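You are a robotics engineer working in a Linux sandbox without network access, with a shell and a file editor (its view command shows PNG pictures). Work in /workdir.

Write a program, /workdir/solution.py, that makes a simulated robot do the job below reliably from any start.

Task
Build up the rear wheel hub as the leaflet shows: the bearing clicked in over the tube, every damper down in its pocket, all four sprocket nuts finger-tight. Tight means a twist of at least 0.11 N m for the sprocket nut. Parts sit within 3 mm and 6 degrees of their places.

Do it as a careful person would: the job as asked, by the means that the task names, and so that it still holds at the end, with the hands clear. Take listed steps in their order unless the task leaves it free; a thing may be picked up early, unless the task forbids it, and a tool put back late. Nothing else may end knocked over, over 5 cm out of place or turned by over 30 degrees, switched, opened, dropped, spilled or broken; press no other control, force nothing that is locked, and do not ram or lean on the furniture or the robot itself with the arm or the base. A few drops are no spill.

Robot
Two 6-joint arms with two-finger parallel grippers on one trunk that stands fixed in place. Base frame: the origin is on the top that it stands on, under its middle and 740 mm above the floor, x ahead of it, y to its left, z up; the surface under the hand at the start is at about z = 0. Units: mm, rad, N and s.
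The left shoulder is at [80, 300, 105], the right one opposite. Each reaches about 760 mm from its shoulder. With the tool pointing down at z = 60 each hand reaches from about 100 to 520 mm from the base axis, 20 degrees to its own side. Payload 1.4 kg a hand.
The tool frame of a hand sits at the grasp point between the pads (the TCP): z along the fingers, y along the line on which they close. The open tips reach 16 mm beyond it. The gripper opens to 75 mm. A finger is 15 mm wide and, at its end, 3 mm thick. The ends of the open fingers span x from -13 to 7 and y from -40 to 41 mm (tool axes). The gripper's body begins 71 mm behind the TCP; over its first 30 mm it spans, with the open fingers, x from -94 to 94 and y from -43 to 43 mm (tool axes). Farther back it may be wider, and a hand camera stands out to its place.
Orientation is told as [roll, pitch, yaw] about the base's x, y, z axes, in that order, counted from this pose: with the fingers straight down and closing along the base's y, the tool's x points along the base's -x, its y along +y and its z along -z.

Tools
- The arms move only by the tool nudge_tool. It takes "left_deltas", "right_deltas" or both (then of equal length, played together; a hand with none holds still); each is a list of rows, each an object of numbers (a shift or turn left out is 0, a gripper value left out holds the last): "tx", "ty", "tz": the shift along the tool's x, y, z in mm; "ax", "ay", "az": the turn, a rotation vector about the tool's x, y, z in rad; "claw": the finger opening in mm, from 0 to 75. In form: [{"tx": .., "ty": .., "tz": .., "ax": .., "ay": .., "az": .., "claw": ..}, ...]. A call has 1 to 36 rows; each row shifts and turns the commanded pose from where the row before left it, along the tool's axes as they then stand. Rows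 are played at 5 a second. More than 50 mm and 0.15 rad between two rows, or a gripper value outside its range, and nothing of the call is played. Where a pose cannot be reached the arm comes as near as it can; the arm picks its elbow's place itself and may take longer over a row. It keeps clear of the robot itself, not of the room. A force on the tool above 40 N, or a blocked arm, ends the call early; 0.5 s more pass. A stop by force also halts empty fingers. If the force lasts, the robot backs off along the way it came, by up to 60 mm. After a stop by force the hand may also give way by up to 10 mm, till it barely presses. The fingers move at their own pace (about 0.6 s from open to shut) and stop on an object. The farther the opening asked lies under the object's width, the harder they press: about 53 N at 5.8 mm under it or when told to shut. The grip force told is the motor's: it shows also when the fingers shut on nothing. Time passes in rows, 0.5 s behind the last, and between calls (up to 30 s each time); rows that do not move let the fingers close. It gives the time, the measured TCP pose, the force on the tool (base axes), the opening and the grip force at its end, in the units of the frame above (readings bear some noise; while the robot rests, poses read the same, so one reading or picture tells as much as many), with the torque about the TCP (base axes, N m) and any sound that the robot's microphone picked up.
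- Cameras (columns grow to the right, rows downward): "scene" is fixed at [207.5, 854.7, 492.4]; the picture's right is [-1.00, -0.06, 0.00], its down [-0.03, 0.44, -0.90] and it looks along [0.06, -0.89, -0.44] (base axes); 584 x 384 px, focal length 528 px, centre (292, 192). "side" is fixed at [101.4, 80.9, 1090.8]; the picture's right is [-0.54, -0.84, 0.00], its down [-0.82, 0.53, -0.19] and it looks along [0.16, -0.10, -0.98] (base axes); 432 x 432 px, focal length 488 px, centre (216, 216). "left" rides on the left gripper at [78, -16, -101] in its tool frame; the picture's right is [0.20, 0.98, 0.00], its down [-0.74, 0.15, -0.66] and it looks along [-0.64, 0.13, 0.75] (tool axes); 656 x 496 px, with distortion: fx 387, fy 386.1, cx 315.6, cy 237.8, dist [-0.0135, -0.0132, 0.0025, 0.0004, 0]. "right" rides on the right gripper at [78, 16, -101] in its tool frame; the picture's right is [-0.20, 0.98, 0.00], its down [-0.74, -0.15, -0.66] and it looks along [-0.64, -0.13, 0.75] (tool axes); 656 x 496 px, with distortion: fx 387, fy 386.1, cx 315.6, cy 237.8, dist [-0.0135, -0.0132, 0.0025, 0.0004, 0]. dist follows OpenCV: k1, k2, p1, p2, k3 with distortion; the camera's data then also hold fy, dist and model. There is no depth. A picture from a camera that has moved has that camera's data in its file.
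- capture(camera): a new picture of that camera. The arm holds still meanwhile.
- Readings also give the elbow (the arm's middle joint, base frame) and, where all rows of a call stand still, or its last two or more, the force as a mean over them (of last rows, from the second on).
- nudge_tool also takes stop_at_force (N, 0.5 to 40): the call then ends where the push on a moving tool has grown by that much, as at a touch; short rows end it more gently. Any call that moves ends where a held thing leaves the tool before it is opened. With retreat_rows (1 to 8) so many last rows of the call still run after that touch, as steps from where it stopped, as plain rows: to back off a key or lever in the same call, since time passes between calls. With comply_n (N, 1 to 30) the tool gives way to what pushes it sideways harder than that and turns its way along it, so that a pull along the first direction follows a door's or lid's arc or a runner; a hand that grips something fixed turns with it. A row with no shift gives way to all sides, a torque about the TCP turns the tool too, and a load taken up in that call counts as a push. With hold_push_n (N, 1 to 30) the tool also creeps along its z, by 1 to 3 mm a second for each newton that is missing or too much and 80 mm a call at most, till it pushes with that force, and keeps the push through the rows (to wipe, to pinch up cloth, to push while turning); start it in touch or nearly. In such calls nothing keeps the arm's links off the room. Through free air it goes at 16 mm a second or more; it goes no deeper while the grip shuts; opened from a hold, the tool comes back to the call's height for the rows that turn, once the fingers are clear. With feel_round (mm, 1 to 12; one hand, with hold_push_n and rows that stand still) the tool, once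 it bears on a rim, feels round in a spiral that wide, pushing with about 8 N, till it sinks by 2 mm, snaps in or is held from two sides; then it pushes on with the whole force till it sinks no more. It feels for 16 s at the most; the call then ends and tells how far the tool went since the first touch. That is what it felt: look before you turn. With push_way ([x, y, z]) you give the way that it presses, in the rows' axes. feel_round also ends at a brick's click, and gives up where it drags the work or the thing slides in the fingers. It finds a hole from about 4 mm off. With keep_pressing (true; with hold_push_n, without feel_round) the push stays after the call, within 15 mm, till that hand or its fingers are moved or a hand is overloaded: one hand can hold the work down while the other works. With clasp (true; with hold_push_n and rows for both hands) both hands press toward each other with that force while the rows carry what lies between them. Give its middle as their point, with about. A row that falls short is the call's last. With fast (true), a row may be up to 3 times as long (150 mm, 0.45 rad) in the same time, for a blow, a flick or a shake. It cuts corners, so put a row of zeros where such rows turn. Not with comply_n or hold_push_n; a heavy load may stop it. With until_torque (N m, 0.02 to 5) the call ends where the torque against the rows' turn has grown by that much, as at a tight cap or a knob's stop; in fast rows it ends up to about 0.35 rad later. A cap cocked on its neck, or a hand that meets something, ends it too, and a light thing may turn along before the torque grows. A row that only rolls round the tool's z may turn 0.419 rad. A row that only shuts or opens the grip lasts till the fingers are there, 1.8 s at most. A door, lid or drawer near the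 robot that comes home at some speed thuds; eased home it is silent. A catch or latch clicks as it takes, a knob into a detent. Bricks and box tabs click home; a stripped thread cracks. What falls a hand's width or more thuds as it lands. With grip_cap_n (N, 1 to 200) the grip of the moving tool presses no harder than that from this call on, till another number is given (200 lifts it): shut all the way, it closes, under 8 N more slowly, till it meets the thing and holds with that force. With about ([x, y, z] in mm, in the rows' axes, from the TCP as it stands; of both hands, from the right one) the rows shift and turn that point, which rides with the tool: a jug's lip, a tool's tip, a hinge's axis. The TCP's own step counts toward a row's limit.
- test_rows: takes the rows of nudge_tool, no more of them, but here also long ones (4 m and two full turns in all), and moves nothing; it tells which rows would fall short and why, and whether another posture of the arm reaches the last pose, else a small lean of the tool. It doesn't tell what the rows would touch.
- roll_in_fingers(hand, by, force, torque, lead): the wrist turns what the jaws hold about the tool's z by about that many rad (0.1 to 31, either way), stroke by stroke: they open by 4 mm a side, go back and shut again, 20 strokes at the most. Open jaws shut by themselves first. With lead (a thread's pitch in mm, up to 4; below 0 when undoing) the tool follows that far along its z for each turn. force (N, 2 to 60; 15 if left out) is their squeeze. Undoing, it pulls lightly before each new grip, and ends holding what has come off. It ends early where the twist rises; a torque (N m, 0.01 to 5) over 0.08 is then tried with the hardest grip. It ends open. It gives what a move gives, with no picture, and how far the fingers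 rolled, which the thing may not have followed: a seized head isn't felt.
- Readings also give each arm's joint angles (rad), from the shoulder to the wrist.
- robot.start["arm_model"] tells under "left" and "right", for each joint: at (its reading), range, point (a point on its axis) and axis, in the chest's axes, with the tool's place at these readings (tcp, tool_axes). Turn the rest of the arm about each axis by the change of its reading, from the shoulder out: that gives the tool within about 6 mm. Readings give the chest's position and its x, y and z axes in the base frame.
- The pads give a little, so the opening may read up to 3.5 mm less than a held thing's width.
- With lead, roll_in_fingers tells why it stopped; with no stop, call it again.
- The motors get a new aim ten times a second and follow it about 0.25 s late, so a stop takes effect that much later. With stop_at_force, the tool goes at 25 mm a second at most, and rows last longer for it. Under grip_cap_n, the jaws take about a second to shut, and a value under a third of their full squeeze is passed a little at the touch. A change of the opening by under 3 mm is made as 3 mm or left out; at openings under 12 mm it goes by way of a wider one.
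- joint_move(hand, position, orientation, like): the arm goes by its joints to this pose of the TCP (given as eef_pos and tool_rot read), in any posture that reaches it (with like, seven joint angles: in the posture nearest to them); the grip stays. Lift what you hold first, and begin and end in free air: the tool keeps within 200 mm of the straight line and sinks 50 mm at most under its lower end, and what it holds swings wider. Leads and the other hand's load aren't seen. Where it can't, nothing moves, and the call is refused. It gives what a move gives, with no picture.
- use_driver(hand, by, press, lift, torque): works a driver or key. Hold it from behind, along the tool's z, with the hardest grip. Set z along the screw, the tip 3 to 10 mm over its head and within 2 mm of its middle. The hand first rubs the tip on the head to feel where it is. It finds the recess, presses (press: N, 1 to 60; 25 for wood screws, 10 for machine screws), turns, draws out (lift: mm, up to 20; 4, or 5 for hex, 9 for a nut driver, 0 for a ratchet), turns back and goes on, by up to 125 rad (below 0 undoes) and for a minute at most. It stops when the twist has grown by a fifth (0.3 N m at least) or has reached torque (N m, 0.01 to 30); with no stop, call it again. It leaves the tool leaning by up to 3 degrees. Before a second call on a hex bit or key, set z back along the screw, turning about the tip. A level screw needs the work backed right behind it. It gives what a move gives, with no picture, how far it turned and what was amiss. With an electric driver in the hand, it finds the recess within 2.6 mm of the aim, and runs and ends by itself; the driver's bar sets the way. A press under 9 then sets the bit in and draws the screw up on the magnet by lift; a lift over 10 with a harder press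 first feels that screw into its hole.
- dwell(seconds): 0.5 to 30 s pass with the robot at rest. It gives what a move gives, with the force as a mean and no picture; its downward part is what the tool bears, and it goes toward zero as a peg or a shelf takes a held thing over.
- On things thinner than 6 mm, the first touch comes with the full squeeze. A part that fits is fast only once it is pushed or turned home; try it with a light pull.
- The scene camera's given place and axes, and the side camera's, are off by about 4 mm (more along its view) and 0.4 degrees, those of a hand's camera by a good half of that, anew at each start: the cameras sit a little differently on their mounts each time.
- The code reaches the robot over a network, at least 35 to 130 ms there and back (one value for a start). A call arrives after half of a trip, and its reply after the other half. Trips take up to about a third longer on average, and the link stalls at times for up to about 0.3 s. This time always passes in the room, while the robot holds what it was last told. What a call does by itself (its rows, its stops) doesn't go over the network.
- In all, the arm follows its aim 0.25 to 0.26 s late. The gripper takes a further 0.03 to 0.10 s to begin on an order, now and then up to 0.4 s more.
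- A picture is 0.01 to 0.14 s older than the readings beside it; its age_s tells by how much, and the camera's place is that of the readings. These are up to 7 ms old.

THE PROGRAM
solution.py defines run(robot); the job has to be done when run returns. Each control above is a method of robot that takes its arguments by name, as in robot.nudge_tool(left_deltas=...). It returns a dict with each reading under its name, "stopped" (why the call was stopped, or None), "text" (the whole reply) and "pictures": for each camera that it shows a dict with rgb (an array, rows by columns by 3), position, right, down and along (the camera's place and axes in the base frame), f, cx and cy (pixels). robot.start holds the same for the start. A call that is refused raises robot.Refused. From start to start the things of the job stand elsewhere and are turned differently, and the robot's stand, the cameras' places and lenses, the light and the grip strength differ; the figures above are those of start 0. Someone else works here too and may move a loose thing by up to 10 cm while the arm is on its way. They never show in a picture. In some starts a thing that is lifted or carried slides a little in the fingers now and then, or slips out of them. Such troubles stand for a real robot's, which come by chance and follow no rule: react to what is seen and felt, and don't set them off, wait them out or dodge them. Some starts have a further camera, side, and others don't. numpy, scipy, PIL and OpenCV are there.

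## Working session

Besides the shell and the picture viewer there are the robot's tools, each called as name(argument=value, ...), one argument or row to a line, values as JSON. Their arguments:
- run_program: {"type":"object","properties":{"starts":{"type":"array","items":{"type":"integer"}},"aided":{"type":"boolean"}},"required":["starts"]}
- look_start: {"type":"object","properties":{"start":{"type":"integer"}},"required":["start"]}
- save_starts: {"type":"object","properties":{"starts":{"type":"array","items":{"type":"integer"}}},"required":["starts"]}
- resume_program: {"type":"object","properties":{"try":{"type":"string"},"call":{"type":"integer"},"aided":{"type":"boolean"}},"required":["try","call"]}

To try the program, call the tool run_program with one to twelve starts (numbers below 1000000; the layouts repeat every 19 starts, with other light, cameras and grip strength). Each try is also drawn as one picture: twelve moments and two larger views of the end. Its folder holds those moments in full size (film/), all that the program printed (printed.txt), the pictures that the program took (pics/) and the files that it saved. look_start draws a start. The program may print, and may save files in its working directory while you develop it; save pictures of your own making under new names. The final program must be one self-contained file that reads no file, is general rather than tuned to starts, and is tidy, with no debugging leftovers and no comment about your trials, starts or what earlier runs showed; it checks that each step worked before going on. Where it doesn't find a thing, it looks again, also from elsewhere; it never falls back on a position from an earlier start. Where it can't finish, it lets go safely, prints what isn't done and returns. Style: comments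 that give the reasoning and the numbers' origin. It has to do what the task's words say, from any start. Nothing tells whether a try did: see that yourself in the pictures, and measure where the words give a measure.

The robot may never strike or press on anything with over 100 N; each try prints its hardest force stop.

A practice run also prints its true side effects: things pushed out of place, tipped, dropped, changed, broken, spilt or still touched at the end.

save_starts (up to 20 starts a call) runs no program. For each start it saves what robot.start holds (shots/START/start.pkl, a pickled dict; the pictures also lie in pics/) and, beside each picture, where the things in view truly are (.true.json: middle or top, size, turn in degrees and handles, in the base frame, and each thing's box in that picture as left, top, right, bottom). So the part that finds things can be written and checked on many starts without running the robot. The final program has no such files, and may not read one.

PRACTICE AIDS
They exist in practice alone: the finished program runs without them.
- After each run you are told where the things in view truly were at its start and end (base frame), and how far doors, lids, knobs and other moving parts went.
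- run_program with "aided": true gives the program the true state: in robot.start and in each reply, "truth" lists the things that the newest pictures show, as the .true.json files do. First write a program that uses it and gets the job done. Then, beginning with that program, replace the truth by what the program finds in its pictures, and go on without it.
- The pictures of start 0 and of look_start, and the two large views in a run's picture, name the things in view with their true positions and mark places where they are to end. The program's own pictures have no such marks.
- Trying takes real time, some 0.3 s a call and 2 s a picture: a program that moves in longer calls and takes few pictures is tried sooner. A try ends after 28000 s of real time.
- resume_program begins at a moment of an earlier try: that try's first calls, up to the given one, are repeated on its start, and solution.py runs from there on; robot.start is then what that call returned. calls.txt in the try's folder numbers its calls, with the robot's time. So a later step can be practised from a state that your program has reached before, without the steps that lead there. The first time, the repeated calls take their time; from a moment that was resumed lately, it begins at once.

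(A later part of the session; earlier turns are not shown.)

```bash
cd /workdir && cat src/50_landmarks.py src/55_parts.py
```

```text
# ---------------------------------------------------------------- the big things, and calibration by them

CELL = 2.0
MAP_X, MAP_Y = np.arange(0, 700, CELL), np.arange(-640, 640, CELL)
LEVEL_SPREAD = [0.004, 0.004, 0.2, 10, 10, 1.0]  # of a thing that stands on a known level
FEET = {HUB: MAT_TOP, CARRIER: BOARD_TOP, SPROCKET: 26.0}  # the sprocket waits on pegs


def map_points(z):
    x, y = np.meshgrid(MAP_X, MAP_Y, indexing="ij")
    return np.stack([x, y, np.full_like(x, z)], -1)


def from_above(view, z):
    """The picture laid out on a level: (colours, which cells it shows)."""
    points = map_points(z)
    shown = view.shows(points[::4, ::4], 3.0).astype(np.uint8)
    shown = cv2.erode(cv2.resize(shown, points.shape[1::-1], interpolation=cv2.INTER_NEAREST), np.ones((5, 5)))
    return view.sample(view.tone, view.pixels(points)), shown > 0


def peaks_of(image, apart, above):
    """The local maxima's (row, column), the highest first."""
    found = np.argwhere((image >= cv2.dilate(image, np.ones((apart, apart)))) & (image > above))
    return found[np.argsort(-image[tuple(found.T)])]


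def levelled(pose, z):
    return shift(pose[0, 3], pose[1, 3], z) @ turn(Z, yaw_of(pose))


def find_fingers(arm, pictures):
    """Where the open fingers truly stand before the camera: (pose in the camera's frame, share of edges found)."""
    shape, views = finger_shape(), [View(picture, arm.mount) for picture in pictures]
    starts = [slid(shape, np.eye(4), view, 24, 1.5, level=False)[1] for view in views]
    fits = [Fit(shape, start, views, [0.004] * 3 + [3] * 3, (5, 3, 2, 2), np.eye(4)) for start in starts[:4]]
    best = max(fits, key=lambda fit: fit.share)
    return inverse(arm.mount) @ best.pose, best.share


def round_centres(view):
    """Pixels that many edges point at from 59 or 23 mm away, as the rims and bosses of the big things do."""
    colours, shown = from_above(view, 55)
    slopes = np.stack([cv2.Sobel(colours.sum(2), -1, *order) / 24 for order in ((0, 1), (1, 0))], -1)
    strength = np.linalg.norm(slopes, axis=2) * shown
    cells = np.argwhere(strength > 0.015)
    ways, weights = unit(slopes[tuple(cells.T)]), np.minimum(strength[tuple(cells.T)], 0.04)
    votes = np.zeros(shown.shape, np.float32)
    for radius, worth in ((59, 1.0), (-59, 1.0), (23, 2.0), (-23, 2.0)):
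        at = np.clip(np.rint(cells + ways * radius / CELL).astype(int), 0, np.array(shown.shape) - 1)
        np.add.at(votes, tuple(at.T), worth * weights)
    votes = cv2.GaussianBlur(votes, (0, 0), 1.5) - cv2.GaussianBlur(votes, (0, 0), 6)
    points = [map_points(55)[tuple(cell)] for cell in peaks_of(votes, 25, 0.06)]
    return [view.pixels(point) for point in points if 120 < point[0] < 520][:3]


def fit_big(kind, view, pixel, rough):
    """The best fit of a big thing whose top's middle shows at this pixel. rough: the camera isn't calibrated."""
    guesses = []
    for lift in (-16, 0, 16) if rough else (0,):
        middle = view.on_level(pixel, FEET[kind] + lift + 0.9 * kind.height)[0]
        stand = shift(middle[0], middle[1], FEET[kind] + lift)
        stand = slid(kind.shape, stand, view, 14, 2)[1]
        guesses.append(max((slid(kind.shape, stand @ turn(Z, yaw), view, 4, 2) for yaw in np.arange(0, 90, 7.5) * DEG),
                           key=lambda guess: guess[0]))
    spread = [0.06, 0.06, 0.1, 20, 20, 20] if rough else LEVEL_SPREAD
    return max((Fit(kind.shape, pose, [view], spread, (6, 5, 4, 3, 2, 2)) for _, pose in guesses), key=lambda fit: fit.count)


def convincing(fit):
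    return fit.share > 0.55 and fit.count > 0.35 * len(fit.shape.edges)


def big_things_in(view, kinds, rough):
    for pixel in round_centres(view):
        for kind in kinds:
            fit = fit_big(kind, view, pixel, rough)
            if convincing(fit):
                yield kind, fit
                break


def best_rectangle(votes, depth, width):
    """Where a rectangle that lies about square to the base covers the most votes: (their mean, its pose)."""
    tried = []
    for yaw in np.arange(-12, 12.1, 0.5):
        turning = cv2.getRotationMatrix2D((len(MAP_Y) / 2, len(MAP_X) / 2), -yaw, 1)
        turned = cv2.warpAffine(votes.astype(np.float32), turning, votes.shape[::-1])
        _, best, _, cell = cv2.minMaxLoc(cv2.blur(turned, (int(width / CELL), int(depth / CELL)), borderType=cv2.BORDER_CONSTANT))
        column, row = cv2.invertAffineTransform(turning) @ [*cell, 1]
        tried.append((best, MAP_X[0] + row * CELL, MAP_Y[0] + column * CELL, yaw))
    best, x, y, yaw = max(tried)
    return best, shift(x, y) @ turn(Z, yaw * DEG)


def find_board(views):
    """The board is where the picture is redder than green; the table is the other way round."""
    maps = [from_above(view, BOARD_TOP) for view in views]
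    wood = sum(shown * np.clip(40 * (colours[..., 0] - colours[..., 1]), -1, 1) for colours, shown in maps)
    share, pose = best_rectangle(np.clip(wood, -1, 1), *2 * BOARD_HALF)
    return Thing(BOARD, pose) if share > 0.25 else None


def beyond_board(board, points):
    """How far points lie outside the board's edges; below zero they are over it."""
    return (np.abs(apply(inverse(board.pose), points)[..., :2]) - BOARD_HALF).max(-1)


def find_leaflet(views, board):
    """Paper holds more blue than wood and table do. The leaflet's foot is where a strip of it begins."""
    outside, paper = beyond_board(board, map_points(0)), np.zeros((len(MAP_X), len(MAP_Y)))
    for view in views:
        colours, shown = from_above(view, 0)
        wood = colours[shown & (outside < -10), 2]
        if len(wood) > 300:
            paper += shown * np.clip(8 * (colours[..., 2] / np.median(wood) - 1.1), -1, 1)
    paper = np.clip(paper, -1, 1)
    share, pose = best_rectangle((paper - np.roll(paper, 7, 0)) / 2 * (outside > 0), 7 * CELL, 2 * LEAFLET_HALF)
    return Thing(LEAFLET, pose @ shift(-7 * CELL)) if share > 0.3 else None


def sight(calibration, views, landmarks, reach, blur=1.0):
    """Adds the sightings of landmarks that are known to within reach pixels."""
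    for view in views:
        for landmark in landmarks:
            view.behind([other for other in landmarks if other is not landmark and other.kind is not BOARD])
            shape, pose = landmark.kind.shape, landmark.pose
            if reach > 4 and landmark.kind is not BOARD:
                pose = slid(shape, pose, view, reach, 1.5)[1]
            rounds = (reach, 0.6 * reach, 3, 2, 2) if landmark.kind is BOARD else (4, 3, 2, 2)
            fit = Fit(shape, pose, [view], [0.02] * 3 + [10] * 3, rounds)
            if fit.share > 0.5 and fit.count > (12 if landmark.kind is BOARD else 30):
                calibration.add(view, landmark, fit, blur)


def calibrate(calibration, views):
    """Finds the board and the big things, and the arms' errors along with them. Returns them by kind."""
    sightings = [(kind, fit, view) for view in views for kind, fit in big_things_in(view.behind([]), FEET, True)]
    landmarks = {}
    for kind, fit, view in sorted(sightings, key=lambda sighting: -sighting[1].count):
        landmark = landmarks.setdefault(kind, Thing(kind, levelled(fit.pose, FEET[kind])))
        fit = aligned(fit, landmark)
        calibration.add(view, landmark, fit, 3.0)
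    note("first sightings", [(kind.name, view.arm.name[0], round(fit.share, 2)) for kind, fit, view in sightings])
    if not landmarks:
        return landmarks
    calibration.solve()
    board = find_board([view.behind([]) for view in views])
    if board:
        landmarks[BOARD] = board
    for reach, blur in ((20, 3.0), (8, 1.5), (3, 1.0)):
        calibration.sightings.clear()
        sight(calibration, views, list(landmarks.values()), reach, blur)
        misfits = calibration.solve()
        note("sightings", len(misfits), "misfit", np.median(misfits).round(1), misfits.max().round(1))
    return landmarks


def aligned(fit, thing):
    """The fit, turned by the thing's symmetry to lie nearest to its known pose."""
    period = 2 * np.pi / thing.kind.folds
    offset = yaw_of(inverse(thing.pose) @ fit.pose)
    fit.pose = fit.pose @ turn(Z, wrap(offset, period) - offset)
    return fit
# ---------------------------------------------------------------- finding the small parts

# How each kind can rest on a flat top: (turn from upright, yaws that look different in degrees).
ALL_ROUND, HALF_ROUND = range(0, 360, 15), range(0, 180, 15)
ON_SIDE, ON_HEAD = turn(Y, 90 * DEG), turn(X, np.pi)
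NUT_ON_SIDE = turn(Y, 100 * DEG) @ turn(Z, 30 * DEG)  # on its flange and one flat's upper edge
RESTS = {
    TUBE: [(np.eye(4), [0]), (ON_SIDE, HALF_ROUND)],
    COLLAR: [(np.eye(4), [0]), (ON_SIDE, HALF_ROUND)],
    BEARING: [(np.eye(4), [0]), (ON_SIDE, HALF_ROUND)],
    NUT: [(np.eye(4), [0, 15, 30, 45]), (NUT_ON_SIDE, ALL_ROUND), (ON_HEAD, [0, 30])],
    DAMPER: [(np.eye(4), ALL_ROUND), (ON_HEAD, ALL_ROUND), (ON_SIDE, ALL_ROUND), (inverse(ON_SIDE), ALL_ROUND)],
}
LEAST_EDGE = {TUBE: 10, COLLAR: 12, BEARING: 20, NUT: 5, DAMPER: 18}  # mm; about a third of what a clear view gives


def set_on(kind, attitude, x, y, level):
    """The pose of a thing turned so, with its middle over (x, y) and its lowest point on the level."""
    middle = apply(attitude, kind.middle)
    return shift(x - middle[0], y - middle[1], level - apply(attitude, kind.points)[:, 2].min()) @ attitude


def over_board(board, point):
    """How far the point lies inside the board's nearest edge, and the way out over that edge."""
    local = apply(inverse(board.pose), point)[:2]
    axis = np.argmin(BOARD_HALF - np.abs(local))
    return (BOARD_HALF - np.abs(local))[axis], board.pose[:3, axis] * np.sign(local[axis])


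def guesses_at(kind, view, pixel, board, rare):
    """The poses that a thing may have whose middle shows at this pixel: (pose, whether it rests flat)."""
    inside, outward = over_board(board, view.on_level(pixel, 15)[0])
    levels = [level for level, fits in ((BOARD_TOP, inside > -8), (0.0, inside < 3)) if fits]
    rests = RESTS[kind][:1] if kind in (BEARING, DAMPER) and not rare else RESTS[kind]
    guesses = [(turn(Z, yaw * DEG) @ rest, level, True) for rest, yaws in rests for yaw in yaws for level in levels]
    if kind in (BEARING, DAMPER) and -32 < inside < 6:
        leans = [turn(np.cross(Z, outward), lean * DEG) for lean in (20, 35, 50)]
        guesses += [(lean @ turn(Z, yaw * DEG), 0.0, False) for lean in leans for yaw in RESTS[kind][0][1]]
    for attitude, level, flat in guesses:
        height = apply(set_on(kind, attitude, 0, 0, level), kind.middle)[2]
        yield set_on(kind, attitude, *view.on_level(pixel, height)[0, :2], level), flat


def evidence(shape, pose, view):
    """How much edge a pose explains: pixels of it that show, less pixels that are missing. Also the mean contrast."""
    edges = carried(pose, view.edges_of(shape, pose))
    if len(edges) < 8:
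        return 0.0, 0.0
    pixels, normals, polar = view.trace(edges)
    slope = view.contrast(pixels[:, None] + normals[:, None] * np.array([-2.0, 0.0, 2.0])[:, None], normals, polar)
    # A soft slope, as of a shadow or a stain, is no edge.
    sharp = np.maximum(slope[:, 1] - 0.8 * np.minimum(slope[:, 0], slope[:, 2]), 0)
    shown = sharp / (sharp + 1.2 * view.faint)
    apart = np.linalg.norm(pixels[:, None] - pixels, axis=2)
    lengths = 8 / np.maximum(1 - apart / 8, 0).sum(1)
    return float(lengths @ (shown - 0.4)), float(lengths @ shown / lengths.sum())


def tones_of(kind, pose, view):
    """The colours on a thing, and those around it."""
    eye = apply(inverse(pose), place(view.pose))
    across = unit(np.cross(kind.middle - eye, [0.3, 0.2, 1]))
    steps = np.linspace(-1, 1, 15) * (np.linalg.norm(kind.points - kind.middle, axis=1).max() + 9)
    grid = kind.middle + steps[:, None, None] * across + steps[:, None] * unit(np.cross(across, kind.middle - eye))
    grid = grid.reshape(-1, 3)
    colours = view.sample(view.tone, view.pixels(apply(pose, grid))[None])[0]
    shown = view.shows(apply(pose, grid))
    on, near = (covers(kind.bulk, eye, grid, grown, True) for grown in (-1.0, 4.0))
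    return colours[on & shown], colours[~near & shown]


def looks_like(kind, pose, view):
    on, around = tones_of(kind, pose, view)
    if len(on) < 4 or len(around) < 10:
        return False
    brightness = on.mean(1) / np.percentile(around.mean(1), 60)
    orange = (on[:, 0] > 1.2 * on[:, 1]) & (on[:, 1] > 1.15 * on[:, 2])
    if kind.shape.dark:
        return np.percentile(brightness, 75) < 0.92 and orange.mean() < 0.05
    return orange.mean() > 0.08 if kind is BEARING else orange.mean() < 0.05 and np.percentile(brightness, 90) > 0.7


def resting_spread(flat):
    return [0.01, 0.01, 0.2, 10, 10, 1.0] if flat else [0.15, 0.15, 0.2, 10, 10, 2.5]


class Sighting(Thing):
    """A guess, fitted to some views and weighed. The first view is the one in which it was spotted."""

    def __init__(self, kind, pose, flat, views):
        super().__init__(kind, Fit(kind.shape, pose, views, resting_spread(flat), (4, 3, 2, 2)).pose)
        self.flat, self.views = flat, views
        scores, contrasts = zip(*(evidence(kind.shape, self.pose, view) for view in views))
        self.score, self.contrast = np.mean(scores), np.mean([contrast for contrast in contrasts if contrast] or [0])
        # The score counts pixels; as millimetres of edge it can be held against the part's size.
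        scale = np.mean([view.focal[0] / np.linalg.norm(self.middle - place(view.pose)) for view in views])
        self.sure = self.contrast > 0.55 and self.score > LEAST_EDGE[kind] * scale and looks_like(kind, self.pose, views[0])


def clear_views(views, point, radius):
    """The views that show all around a point, the nearest and steepest first."""
    ring = np.vstack([point + ring_points(radius, 0, 8), point])
    clear = [view for view in views if view.shows(ring).all()]
    return sorted(clear, key=lambda view: np.linalg.norm(place(view.pose) - point) ** 2 / (view.pose[2, 3] - point[2]))


def sightings_at(view, pixel, kinds, board, rare):
    """The likeliest few of all that may lie near a pixel."""
    scale = view.focal[0] / np.linalg.norm(view.on_level(pixel, 15)[0] - place(view.pose))
    sightings = []
    for kind in kinds:
        reach = {DAMPER: 22, TUBE: 18, BEARING: 12}.get(kind, 8) * scale
        slides = []
        for pose, flat in guesses_at(kind, view, pixel, board, rare):
            pose = slid(kind.shape, pose, view, reach, max(1.5, reach / 12))[1]
            pose = slid(kind.shape, pose, view, 2, 1)[1]
            slides.append((evidence(kind.shape, pose, view)[0], pose, flat))
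        slides.sort(key=lambda slide: -slide[0])
        sightings += [Sighting(kind, pose, flat, [view]) for _, pose, flat in slides[:5]]
    return sorted((one for one in sightings if looks_like(one.kind, one.pose, view)), key=lambda one: -one.score)[:5]


def part_at(view, pixel, kinds, board, others=(), rare=False):
    """The likeliest part at a pixel, or None. Other views have their say where they show the place."""
    guesses = sightings_at(view, pixel, kinds, board, rare)
    if not guesses or guesses[0].contrast < 0.45:
        return None
    views = [view] + clear_views([other for other in others if other is not view], guesses[0].middle, 14)[:2]
    sightings = [Sighting(one.kind, one.pose, one.flat, views) for one in guesses]
    for again in views[::-1]:
        best = max(sightings, key=lambda one: one.score)
        if not 0.45 < best.contrast < 0.7:
            break
        guesses = sightings_at(again, again.pixels(best.middle), kinds, board, rare)
        sightings += [Sighting(one.kind, one.pose, one.flat, views) for one in guesses]
    best = max(sightings, key=lambda one: one.score)
    note("   at", view.on_level(pixel, 15)[0], len(views), len(sightings), best.kind.name, int(tilt_of(best.pose) / DEG), int(best.score), round(best.contrast, 2), best.sure)
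    return best if best.sure else None


def odd_spots(view, board, mat):
    """Where the picture stands out from the board, the mat or the table: (how much, point, how much darker)."""
    colours, shown = from_above(view, BOARD_TOP)
    points, logs = map_points(BOARD_TOP), np.log(np.maximum(colours, 0.1))
    parts = np.stack([logs.mean(2), 3 * (logs[..., 0] - logs[..., 1]), 3 * (logs[..., 1] - logs[..., 2])], -1).astype(np.float32)
    off_board = beyond_board(board, points)
    off_mat = np.abs(apply(inverse(mat), points)[..., :2]).max(-1) - MAT_HALF
    odd = np.zeros_like(parts)
    for ground in ((off_board < -1.5) & (off_mat > 3), off_mat < -3, (off_board > 1.5) & (off_board < 170)):
        weight = ground & shown
        if weight.sum() > 200:
            usual = np.median(parts[weight], axis=0)
            plain = (weight & (np.linalg.norm(parts - usual, axis=2) < 0.3)).astype(np.float32)[..., None]
            smooth = cv2.blur(parts * plain, (31, 31)) + 0.02 * usual
            odd[weight] = (parts - smooth / (cv2.blur(plain, (31, 31))[..., None] + 0.02))[weight]
    size = cv2.GaussianBlur(np.linalg.norm(odd, axis=2), (0, 0), 2.0)
    darkness = cv2.GaussianBlur(-odd[..., 0], (0, 0), 2.0)
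    # No part fills two fifths of a square of 100 mm; cloth and the table's edge do.
    crowded = cv2.blur((size > 0.2).astype(np.float32), (51, 51)) > 0.4 * cv2.blur(shown.astype(np.float32), (51, 51))
    return [(size[cell], points[cell], darkness[cell]) for cell in map(tuple, peaks_of(size, 9, 0.2)) if not crowded[cell]]


def overlap(thing, other):
    return any(solid.distance(apply(inverse(a.pose), np.vstack([apply(b.pose, b.kind.points), b.middle]))).min() < -1.5
               for a, b in ((thing, other), (other, thing)) for solid in a.kind.bulk)


def find_parts(views, board, mat, known, missing, rare=False):
    """Tries the odd spots of these views, the plainest first, until a part for each of the missing kinds is found.

    A faint sighting may be a shadow or a corner of something else, so it counts only after all the clear ones.
    """
    missing, found, faint, spots, tried = list(missing), [], [], [], []

    def accept(part):
        if part.kind in missing and not any(overlap(part, other) for other in found):
            found.append(part)
            missing.remove(part.kind)

    for view in views:
        for size, point, darkness in odd_spots(view.behind(known), board, mat):
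            room = view.shows(point + ring_points(28, 0, 8)).mean()
            spots.append((min(size, 0.6) * room ** 2 / np.linalg.norm(place(view.pose) - point), view, point, darkness))
    for _, view, point, darkness in sorted(spots, key=lambda spot: -spot[0]):
        kinds = [kind for kind in RESTS if kind in missing and (darkness > 0.2 or not kind.shape.dark)]
        if not kinds or sum(np.linalg.norm(point - other) < 18 for other in tried) > 1:
            continue
        if view.behind(known + found + [part for part in faint if len(part.views) > 2]).shows(point[None], 6.0, True)[0]:
            tried.append(point)
            part = part_at(view, view.pixels(point), kinds, board, [other.behind(known + found) for other in views], rare)
            if part and part.contrast > 0.66 and part.score > 15:
                accept(part)
            elif part:
                faint.append(part)
    for part in sorted(faint, key=lambda part: -(part.contrast - 0.5) * np.sqrt(len(part.views) * part.score)):
        accept(part)
    return found
```

```bash
cd /workdir && cat src/60_room.py src/65_plans.py src/70_hands.py
```

```text
# ---------------------------------------------------------------- keeping clear of things

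FAR = 45.0  # gaps beyond this aren't told apart
TRAVEL_GAP = 18.0  # the arm cuts corners and sags by about a centimetre
TRAVEL_FLOOR = 42.0  # with that gap, above the tallest loose part, wherever someone may have put it


def lifted(q, angle):
    """The arm swung up about its shoulder. That works where the wrist's limit keeps a level hand from rising."""
    return np.maximum(q - angle * np.eye(6)[1], [-9, -1.0, -9, -9, -9, -9])


class Room:
    """All that is known to stand on the table."""

    def __init__(self):
        self.things = [Thing(STAND, np.eye(4))]

    def besides(self, *these):
        return [thing for thing in self.things if thing not in these]

    def gaps(self, points, without=(), floor=0.0):
        flat = points.reshape(-1, 3)
        gaps = np.minimum(flat[:, 2] - floor, 2 * FAR)
        for thing in self.besides(*without):
            corners = apply(thing.pose, thing.kind.points)
            near = np.flatnonzero(((flat > corners.min(0) - 2 * FAR) & (flat < corners.max(0) + 2 * FAR)).all(1))
            local = apply(inverse(thing.pose), flat[near])
            for solid in thing.kind.bulk:
                close = np.linalg.norm(local - solid.middle, axis=1) - solid.radius < gaps[near]
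                gaps[near[close]] = np.minimum(gaps[near[close]], solid.distance(local[close]))
        return gaps.reshape(points.shape[:-1])

    def clearance(self, arm, q, opening, without=(), load=None, floor=0.0):
        """The least gap of the hand, the forearm and a load's points, for each set of joint angles."""
        points = hand_points(arm.side, opening)
        # The form is known less well far from the tips: 4 mm less at 100 mm.
        radii = 0.04 * (TIP - points[:, 2])
        points, radii = np.vstack([points, [-WRIST_TO_TCP[0], 0, -120]]), np.r_[radii, 36]
        if load is not None:
            points, radii = np.vstack([points, load]), np.r_[radii, np.zeros(len(load))]
        _, elbow, pitch, wrist = np.moveaxis(arm.links(q), -2, 0)
        links = np.stack([elbow, (elbow + pitch) / 2, pitch, wrist], -2)
        gaps = self.gaps(np.concatenate([apply(arm.tool_at(q), points), links], -2), without, floor)
        return np.minimum(gaps - np.r_[radii, 55, 45, 50, 55], FAR).min(-1)

    def routes(self, arm, goal, opening):
        """Ways by the joints from the arm's present goal to another, the clear and short ones first."""
        load = apply(arm.hold, arm.held.kind.points) if arm.held else None
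        start, tight = arm.goal, []
        ways = [[goal]] + [[lifted(start, up), lifted(goal, down), goal] for up, down in SWINGS]
        ways += [[lifted(start, 0.3), np.r_[start[0], HIGH, start[4:]], np.r_[goal[0], HIGH, goal[4:]], lifted(goal, 0.3), goal]]
        for corners in ways:
            path = np.vstack([start, arm.filled(corners, 14.0)])
            gaps = self.clearance(arm, path, opening, [arm.held], load, TRAVEL_FLOOR)
            along = np.r_[0, np.cumsum(np.linalg.norm(np.diff(place(forward(arm.side, path)), axis=0), axis=1))]
            # Both ends may be tight, but the way has to open out from them.
            needed = np.minimum(np.minimum(gaps[0] + 0.15 * along, gaps[-1] + 0.15 * (along[-1] - along)) - 2, TRAVEL_GAP)
            if (gaps >= needed).all():
                yield corners
            else:
                tight.append(((needed - gaps).max(), len(tight), corners))
        yield from (corners for lack, _, corners in sorted(tight) if lack < 10)


SWINGS = sorted(((up, down) for up in (0, 0.12, 0.25, 0.45) for down in (0, 0.12, 0.25, 0.45) if up + down), key=sum)
HIGH = [-0.45, 1.8, 1.35]  # shoulder, elbow and wrist with the tips some 220 mm up
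# ---------------------------------------------------------------- how to hold a part

class Grip:
    """A way to hold a part, in the part's frame.

    The fingers close on point, along the y axis turned by yaw, and their tips reach overlap beyond it.
    The tool leans by lean about that closing line. slack is how much wider than width they come down.
    """

    def __init__(self, point, yaw, overlap, lean, width, slack=12.0, cost=0.0):
        self.lean, self.width, self.opening = lean * DEG, width, min(width + slack, OPEN)
        self.closing = turn(Z, yaw * DEG)[:3, 1]
        self.cost = cost + (lean / 16) ** 2
        # The pad's middle moves toward -x as the fin widens.
        self.tool = shift(*point) @ turn(Z, yaw * DEG) @ TOOL_DOWN @ turn(Y, self.lean) @ shift(0.3 * overlap - 0.5, 0, overlap - TIP)


def leans(most, step=8):
    return range(-most, most + 1, step)


def damper_grips(height, overlap, leans):
    """Across one block from its inner face to its rim, or along it from the slot to its end."""
    across = [Grip((37.9, 12.8 * side, height), 103 * side + half, overlap, lean, 31.7)
              for side in (1, -1) for half in (0, 180) for lean in leans]
    along = [Grip((41.5, 21.5 * side, height), half, overlap, lean, 31.0, 7.0, 1.5)
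             for side in (1, -1) for half in (0, 180) for lean in leans]
    return across + along


# Grips that leave a part's lower end free to enter its seat.
FINE_GRIPS = {
    TUBE: [Grip((0, 0, 38), 0, 5, lean, 19.0) for lean in leans(24)],
    BEARING: [Grip((0, 0, 10), 0, 2.5, lean, 36.6) for lean in leans(16)],
    DAMPER: damper_grips(15, 4, leans(24)),
    CARRIER: [Grip((0, 0, 30), 0, 4, lean, 50.0) for lean in leans(16, 4)],
    # Through two neighbouring lightening holes, whose nearest edges are 44.6 mm apart.
    SPROCKET: [Grip((24.05, 24.05, 3), 45 + half, 2.5, lean, 48.0, 15.0) for half in (0, 180) for lean in leans(8, 4)],
    NUT: [Grip((0, 0, 8.5), 0, 4, lean, 12.8) for lean in leans(16)],
    COLLAR: [Grip((0, 0, 20), 0, 4, lean, 21.7) for lean in leans(24)],
}
# Grips from any side, to stand up a part that lies.
ANY_LEAN = range(-180, 180, 6)
ROUGH_GRIPS = {
    TUBE: [Grip((0, 0, 28), 0, 3.5, lean, 19.0) for lean in ANY_LEAN],
    BEARING: [Grip((0, 0, 6), 0, 2.5, lean, 36.6) for lean in ANY_LEAN],
    DAMPER: damper_grips(11, 4, range(-180, 180, 15)),
    NUT: [Grip((0, 0, 7.5), yaw, 2, lean, width) for yaw, width in ((0, 12.8), (30, 14.7)) for lean in ANY_LEAN],
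    COLLAR: [Grip((0, 0, 14), 0, 3.5, lean, 21.7) for lean in ANY_LEAN],
}
HOVER = 42.0  # how far back along the tool a part is looked at before it is taken
OVER_MOUTH = 8.0  # how far above its seat's mouth a part has to go straight


def symmetries(kind):
    count = kind.folds or 24
    turns = turn(Z, np.arange(count) * 2 * np.pi / count)
    return np.vstack([turns, turns @ shift(z=kind.height) @ ON_HEAD]) if kind in (TUBE, BEARING, COLLAR) else turns


class Seat:
    """Where a part goes. mouths: its poses in the base's frame as it is about to enter; any of them will do.

    entry: how deep it is taken in the fingers. depth: how deep it ends. twist: how far it may be turned to find its way.
    """

    def __init__(self, base, mouths, entry, depth, twist):
        self.base, self.mouths, self.entry, self.depth, self.twist = base, np.array(mouths), entry, depth, twist * DEG


class Plan:
    """An arm takes a part with a grip, and brings it to end: a mouth of its seat, or a pose on the table."""

    def __init__(self, cost, arm, grip, symmetry, end, seat=None):
        self.cost, self.arm, self.grip, self.symmetry, self.end, self.seat = cost, arm, grip, symmetry, end, seat


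class Planner:
    def __init__(self, room, arms):
        self.room, self.arms = room, arms

    def ease(self, arm, stages, opening, without):
        """A cost for passing through tool poses (stages, options): infinite if out of reach or too near a thing."""
        costs = np.full(stages.shape[1], np.inf)
        # Steeper than 70 degrees the gripper's body would meet the table anyway.
        able = np.flatnonzero(stages[0, :, 2, 2] < -0.34)
        if len(able):
            q = arm.joints_for(stages[:, able])
            room = joint_room(q).min(0)
            able, q, room = able[room > 0.04], q[:, room > 0.04], room[room > 0.04]
        if len(able):
            gaps = self.room.clearance(arm, q, opening, without)
            cost = 0.1 / room + 2 / np.maximum(gaps[0], 0.1) + 8 / np.maximum(gaps[-1], 0.1) + 0.05 * q[0, :, 5] ** 2
            costs[able] = np.where(gaps.min(0) > 0.8, cost, np.inf)
        return costs

    def taking(self, arm, grip, poses, part):
        tools = poses @ grip.tool
        costs = self.ease(arm, tools @ shift(z=[[0], [-12], [-HOVER]]), grip.opening, [part])
        # Fingers that close on a slope shove the part before they hold it.
        return costs + 3 * tools[:, 2, 1] ** 2 + 2 * tools[:, 2, 0] ** 2

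    def seating(self, arm, grip, seat, part):
        tools = seat.base.pose @ seat.mouths @ grip.tool
        return self.ease(arm, shift(z=[[-seat.entry], [OVER_MOUTH]]) @ tools, grip.width + 5, [part]) + grip.cost

    def direct(self, part, seat):
        """The plans that bring a part to its seat in one go, the best first."""
        plans, turns = [], symmetries(part.kind)
        for arm in self.arms:
            for grip in FINE_GRIPS[part.kind]:
                ends = self.seating(arm, grip, seat, part)
                if np.isfinite(ends.min()):
                    costs = self.taking(arm, grip, part.pose @ turns, part) + ends.min()
                    plans += [Plan(costs[k], arm, grip, turns[k], seat.mouths[ends.argmin()], seat) for k in np.argsort(costs)[:2]]
        return sorted((plan for plan in plans if np.isfinite(plan.cost)), key=lambda plan: plan.cost)

    def free_spots(self, part, board):
        """Level places between the arms with room for a hand around the part, the roomiest first."""
        spots = np.array([[x, y, 0.0] for x in range(150, 461, 20) for y in range(-220, 281, 20)])
        outside, radius = beyond_board(board, spots), np.linalg.norm(part.kind.points[:, :2] - part.kind.middle[:2], axis=1).max()
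        spots[:, 2] = np.where(outside < 0, BOARD_TOP, 0)
        free = np.minimum(self.room.gaps(spots + [0, 0, 8], [part, board], -100), np.abs(outside) + 25) - radius
        merit = np.minimum(free, 45) - 0.08 * np.max([np.linalg.norm(spots - arm_base(side), axis=1) for side in (1, -1)], 0)
        chosen = []
        for spot in spots[[k for k in np.argsort(-merit) if free[k] > 26]]:
            if all(np.linalg.norm(spot - other) > 50 for other in chosen):
                chosen.append(spot)
        return chosen[:7]

    def relayed(self, part, seat, board):
        """The plans that put a part down elsewhere, more upright or within reach of the other arm."""
        kind, turns, yaws = part.kind, symmetries(part.kind), turn(Z, np.arange(24) * 15 * DEG)
        lying = min(tilt_of(part.pose @ turns)) > 60 * DEG
        takes = []
        for arm in self.arms:
            own = []
            for grip in (ROUGH_GRIPS if lying else FINE_GRIPS)[kind]:
                costs = self.taking(arm, grip, part.pose @ turns, part)
                own.append((costs.min() + grip.cost * (0.25 if lying else 0.5), len(own), arm, grip, turns[costs.argmin()]))
            takes += [take for take in sorted(own)[:4] if np.isfinite(take[0])]
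        seatings = [(arm, grip, self.seating(arm, grip, seat, part).min()) for arm in self.arms for grip in FINE_GRIPS[kind]]
        seatings = sorted((one for one in seatings if np.isfinite(one[2])), key=lambda one: one[2])[:6]
        plans = []
        for spot in self.free_spots(part, board):
            upright = np.array([set_on(kind, yaw, *spot) for yaw in yaws])
            onward = np.min([self.taking(arm, grip, upright, part) + cost for arm, grip, cost in seatings] + [np.full(24, 30.0)], 0)
            if kind is not DAMPER:
                onward[:] = np.sort(onward)[4]
            for cost, _, arm, grip, symmetry in takes:
                # What is left of the tilt, the part makes up by itself as it is let go.
                for left in (0, 10, 20, 30, 45, 70, 90, 110) if lying else (0,):
                    attitudes = yaws @ turn(grip.closing, -np.sign(grip.lean) * left * DEG)
                    ends = np.array([set_on(kind, attitude, spot[0], spot[1], spot[2] + 0.5) for attitude in attitudes])
                    costs = self.ease(arm, shift(z=[[0], [25]]) @ ends @ grip.tool, grip.opening, [part]) + onward
                    if np.isfinite(costs.min()):
                        plans.append(Plan(cost + costs.min() + left / 5, arm, grip, symmetry, ends[costs.argmin()]))
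                        break
        return sorted(plans, key=lambda plan: plan.cost)
# ---------------------------------------------------------------- looking, taking and putting

# Joint angles of the right arm from which its camera covers its half of the table; mirrored for the left.
SURVEY = np.array([[-0.1, -0.2, 1.76, 1.4, -0.42, 1.86], [0.12, -0.46, 1.98, 1.41, -0.45, 1.93],
                   [0.06, -0.33, 1.89, 1.41, 0.46, -1.03], [0.64, 0.39, 1.14, 1.12, 0.47, -1.77],
                   [0.71, 0.24, 1.29, 1.32, 0.45, -1.88], [0.0, -0.74, 1.97, 1.41, 0.17, -1.19],
                   [-0.35, -0.55, 2.02, 1.41, 0.46, -1.76]])
PARK = np.array([-0.35, -0.55, 1.9, 1.4, 0, 0])
FLEX = 0.3  # the joints give 2.2 N/mm and the links 7 N/mm: for each mm of lag that is read, the links bend by this


class Trouble(Exception):
    """Something didn't go as planned; the step begins again with a new look."""


def own(arm, q):
    return q * [-arm.side, 1, 1, 1, -arm.side, -arm.side]


def in_axes(pose, spread):
    """The covariance in world axes of six deviations about and along a pose's own axes."""
    axes = np.kron(np.eye(2), pose[:3, :3])
    return axes @ np.diag(np.square(spread)) @ axes.T


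class Hands:
    def __init__(self, robot):
        self.robot, self.room = robot, Room()
        self.arms = [Arm(robot, "right"), Arm(robot, "left")]
        self.planner = Planner(self.room, self.arms)
        self.assembly = []  # the hub and what is on it

    # ---- going about

    def travel(self, arm, goal, opening=None):
        for other in self.arms:
            if other is not arm:
                self.park(other)
        self.go(arm, goal, opening)

    def go(self, arm, goal, opening=None):
        for corners in self.room.routes(arm, goal, max(arm.opening, opening or 0)):
            path = arm.filled(corners)
            if arm.can_play(path):
                arm.trim = np.zeros(6)
                arm.play(np.vstack([path, goal]), None if opening is None else {max(0, len(path) - 3): opening})
                return
        raise Trouble("the %s hand has no clear way" % arm.name)

    def park(self, arm):
        if np.abs(arm.goal - own(arm, PARK)).max() > 0.05:
            self.go(arm, own(arm, PARK))

    # ---- seeing

    def survey(self):
        views = []
        for arm in self.arms:
            arm.play(arm.filled([own(arm, PARK)]))
        for arm in self.arms:
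            pictures = []
            for q in own(arm, SURVEY):
                arm.play(arm.filled([q]))
                pictures.append(arm.look())
            arm.play(arm.filled([own(arm, PARK)]))
            arm.fingers, share = find_fingers(arm, [view.picture for view in pictures])
            note("fingers", share)
            views += pictures
        self.calibration = Calibration(self.arms)
        landmarks = calibrate(self.calibration, views)
        self.board, self.hub, self.carrier, self.sprocket = (landmarks[kind] for kind in (BOARD, HUB, CARRIER, SPROCKET))
        self.mat, self.assembly, self.views = self.hub.pose, [self.hub], views
        self.room.things += landmarks.values()
        self.room.things.append(find_leaflet([view.behind([self.hub, self.carrier, self.sprocket]) for view in views], self.board))
        missing = [TUBE, BEARING, COLLAR] + [DAMPER, NUT] * 4
        self.room.things += find_parts(views, self.board, self.mat, self.room.besides(self.board), missing)
        note([(thing.kind.name, thing.middle.round()) for thing in self.room.things])

    def screens(self, *these):
        return self.room.besides(self.board, *these)

    def see_part(self, part, view):
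        """Brings a loose part's pose up to date from a close view."""
        view.behind(self.screens(part))
        kind, before = part.kind, part.pose
        if kind in FEET:
            fit = Fit(kind.shape, slid(kind.shape, part.pose, view, 10, 1.5)[1], [view], [0.003, 0.003, 0.05, 5, 5, 1.0], (4, 3, 2, 2), levelled(part.pose, FEET[kind]))
            part.pose = fit.pose
            note("  see", kind.name, fit.share, fit.count, difference(part.pose, before))
            return
        seen = Sighting(kind, slid(kind.shape, part.pose, view, 12, 1.5)[1], part.flat, [view])
        note("  see", kind.name, round(seen.score), round(seen.contrast, 2), seen.sure, difference(seen.pose, before), "z", seen.pose[2, 3])
        if not seen.sure:
            raise Trouble("the %s isn't where it was" % kind.name)
        part.pose = seen.pose

    def see_held(self, arm, view):
        part = arm.held
        view.behind([])
        expected = view.tool @ arm.hold
        start = slid(part.kind.shape, expected, view, 8, 1.0, level=False)[1]
        fit = Fit(part.kind.shape, start, [view], in_axes(view.tool, [0.02, 0.05, 0.05, 2, 0.6, 0.7]), (4, 3, 2, 2), expected)
        note("  held", part.kind.name, round(fit.share, 2), round(fit.count), np.round(evidence(part.kind.shape, fit.pose, view), 2), difference(inverse(view.tool) @ fit.pose, arm.hold) * [57, 57, 57, 1, 1, 1])
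        part.pose, arm.hold = fit.pose, inverse(view.tool) @ fit.pose
        note("view", view, part)

    def fit_base(self, base, view, flex=0.0):
        """Where a thing of the assembly shows. flex: how far the arm is bent up by a touch, unread."""
        above = self.assembly[self.assembly.index(base) + 1:]
        view.behind([thing for thing in self.screens(*self.assembly) + above])
        expected = shift(z=-flex) @ levelled(base.pose, base.level)
        start = slid(base.kind.shape, shift(z=-flex) @ base.pose, view, 8, 1.0)[1]
        give = 0.003 + 0.008 * flex
        fit = Fit(base.kind.shape, start, [view], [give, give, 0.03, 3, 3, 0.7 + flex], (4, 3, 2, 2), expected)
        note("  base", base.kind.name, round(fit.share, 2), round(fit.count), difference(fit.pose, levelled(base.pose, base.level)) * [57, 57, 57, 1, 1, 1])
        note("view", view, Thing(base.kind, fit.pose))
        return fit

    def see_base(self, base, view):
        change = self.fit_base(base, view).pose @ inverse(base.pose)
        for thing in self.assembly:
            thing.pose = change @ thing.pose

    # ---- taking

    def take(self, part, plan):
        arm, grip = plan.arm, plan.grip
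        part.pose, hold = part.pose @ plan.symmetry, inverse(grip.tool)
        hover = arm.joints_for(part.pose @ inverse(hold) @ shift(z=-HOVER))
        wide = self.room.clearance(arm, hover, OPEN) > 5
        self.travel(arm, hover, OPEN if wide else grip.opening)
        self.see_part(part, arm.look())
        tool = part.pose @ inverse(hold)
        path = arm.line(tool @ shift(z=-HOVER / 2))
        arm.play(np.vstack([path] + [path[-1:]] * 2), {0: grip.opening})
        arm.settle(0.8)
        arm.glide(tool, 5.0)
        arm.settle(0.8)
        before = arm.tool
        arm.set_claw(0)
        note("  took", part.kind.name, arm.opening, arm.reply[arm.name + "_gripper_force"], difference(arm.tool, tool), difference(arm.tool, before))
        arm.held, arm.hold = part, inverse(before) @ part.pose
        arm.hold = shift(y=place(hold)[1] - place(arm.hold)[1]) @ arm.hold
        arm.glide(tool @ shift(z=-HOVER), 8.0)
        note("  lifted", arm.opening, difference(arm.tool, arm.wanted))

    def let_go(self, arm, opening):
        part = arm.held
        part.pose, arm.held = arm.tool @ arm.hold, None
        arm.set_claw(opening)

    # ---- putting

    def tool_over(self, arm, plan, height):
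        """The tool's pose that holds the part so high over its mouth."""
        return plan.seat.base.pose @ shift(z=height) @ plan.end @ inverse(arm.hold)

    def watch(self, arm, base):
        view = arm.look()
        self.see_held(arm, view)
        self.see_base(base, view)

    def standing(self, arm, plan):
        """The step from the mouth to where the held part is, while it may be touching."""
        view = arm.look()
        self.see_held(arm, view)
        lag = max(place(arm.tool)[2] - place(arm.wanted)[2], 0)
        base = self.fit_base(plan.seat.base, view, FLEX * lag).pose
        step = difference(arm.held.pose, base @ plan.end)
        note("   stands", step * [57, 57, 57, 1, 1, 1], "lag", difference(arm.tool, arm.wanted)[3:], arm.reply[arm.name + "_contact_force"])
        return step

    def twist(self, arm, axis, most):
        """Turned to and fro on a rim, a round part rolls toward the hole's middle."""
        angles = most * np.array([1, 2, 3, 2, 1, 0, -1, -2, -3, -2, -1, 0]) / 3
        path = arm.joints_for(shift(*axis) @ turn(Z, angles) @ shift(*-axis) @ arm.wanted)
        arm.play(path[joint_room(path) > 0.02])

    def enter(self, arm, plan):
        """Each move ends up to a millimetre off, more than most seats allow. So it pecks, looks and corrects."""
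        seat = plan.seat
        self.travel(arm, lifted(arm.joints_for(self.tool_over(arm, plan, OVER_MOUTH)), 0.05))
        self.watch(arm, seat.base)
        arm.play(np.vstack([arm.line(self.tool_over(arm, plan, OVER_MOUTH))[-1:], arm.joints_for(self.tool_over(arm, plan, 3.0))]))
        self.watch(arm, seat.base)
        aim = shift(*difference(arm.wanted, arm.tool)[3:5]) @ self.tool_over(arm, plan, 0)
        probe = min(seat.entry, 6.0)
        for attempt in range(10):
            heights = np.r_[[4.0] if attempt else [], 2.5, 2.5, np.linspace(0.5, -probe, 4)]
            arm.play(arm.joints_for(shift(z=heights) @ aim))
            step = self.standing(arm, plan)
            if step[5] > -0.5 * probe and np.linalg.norm(step[3:5]) < 2.5:
                self.twist(arm, place(arm.held.pose), seat.twist)
                step = self.standing(arm, plan)
            if step[5] < -0.5 * probe:
                if seat.entry == probe:
                    return
                arm.glide(shift(z=probe - seat.entry) @ arm.wanted, 3.0)
                step = self.standing(arm, plan)
                if step[5] < 3 - seat.entry:
                    return
            arm.glide(shift(z=2.5) @ aim, 5.0)
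            aim = shift(*-0.8 * step[3:5]) @ aim
        raise Trouble("the %s doesn't go in" % arm.held.kind.name)

    def withdraw(self, arm, plan):
        arm.glide(shift(z=plan.seat.entry + OVER_MOUTH) @ arm.wanted, 6.0)
        arm.play(arm.filled([lifted(arm.goal, 0.08)]), {0: OPEN})
```

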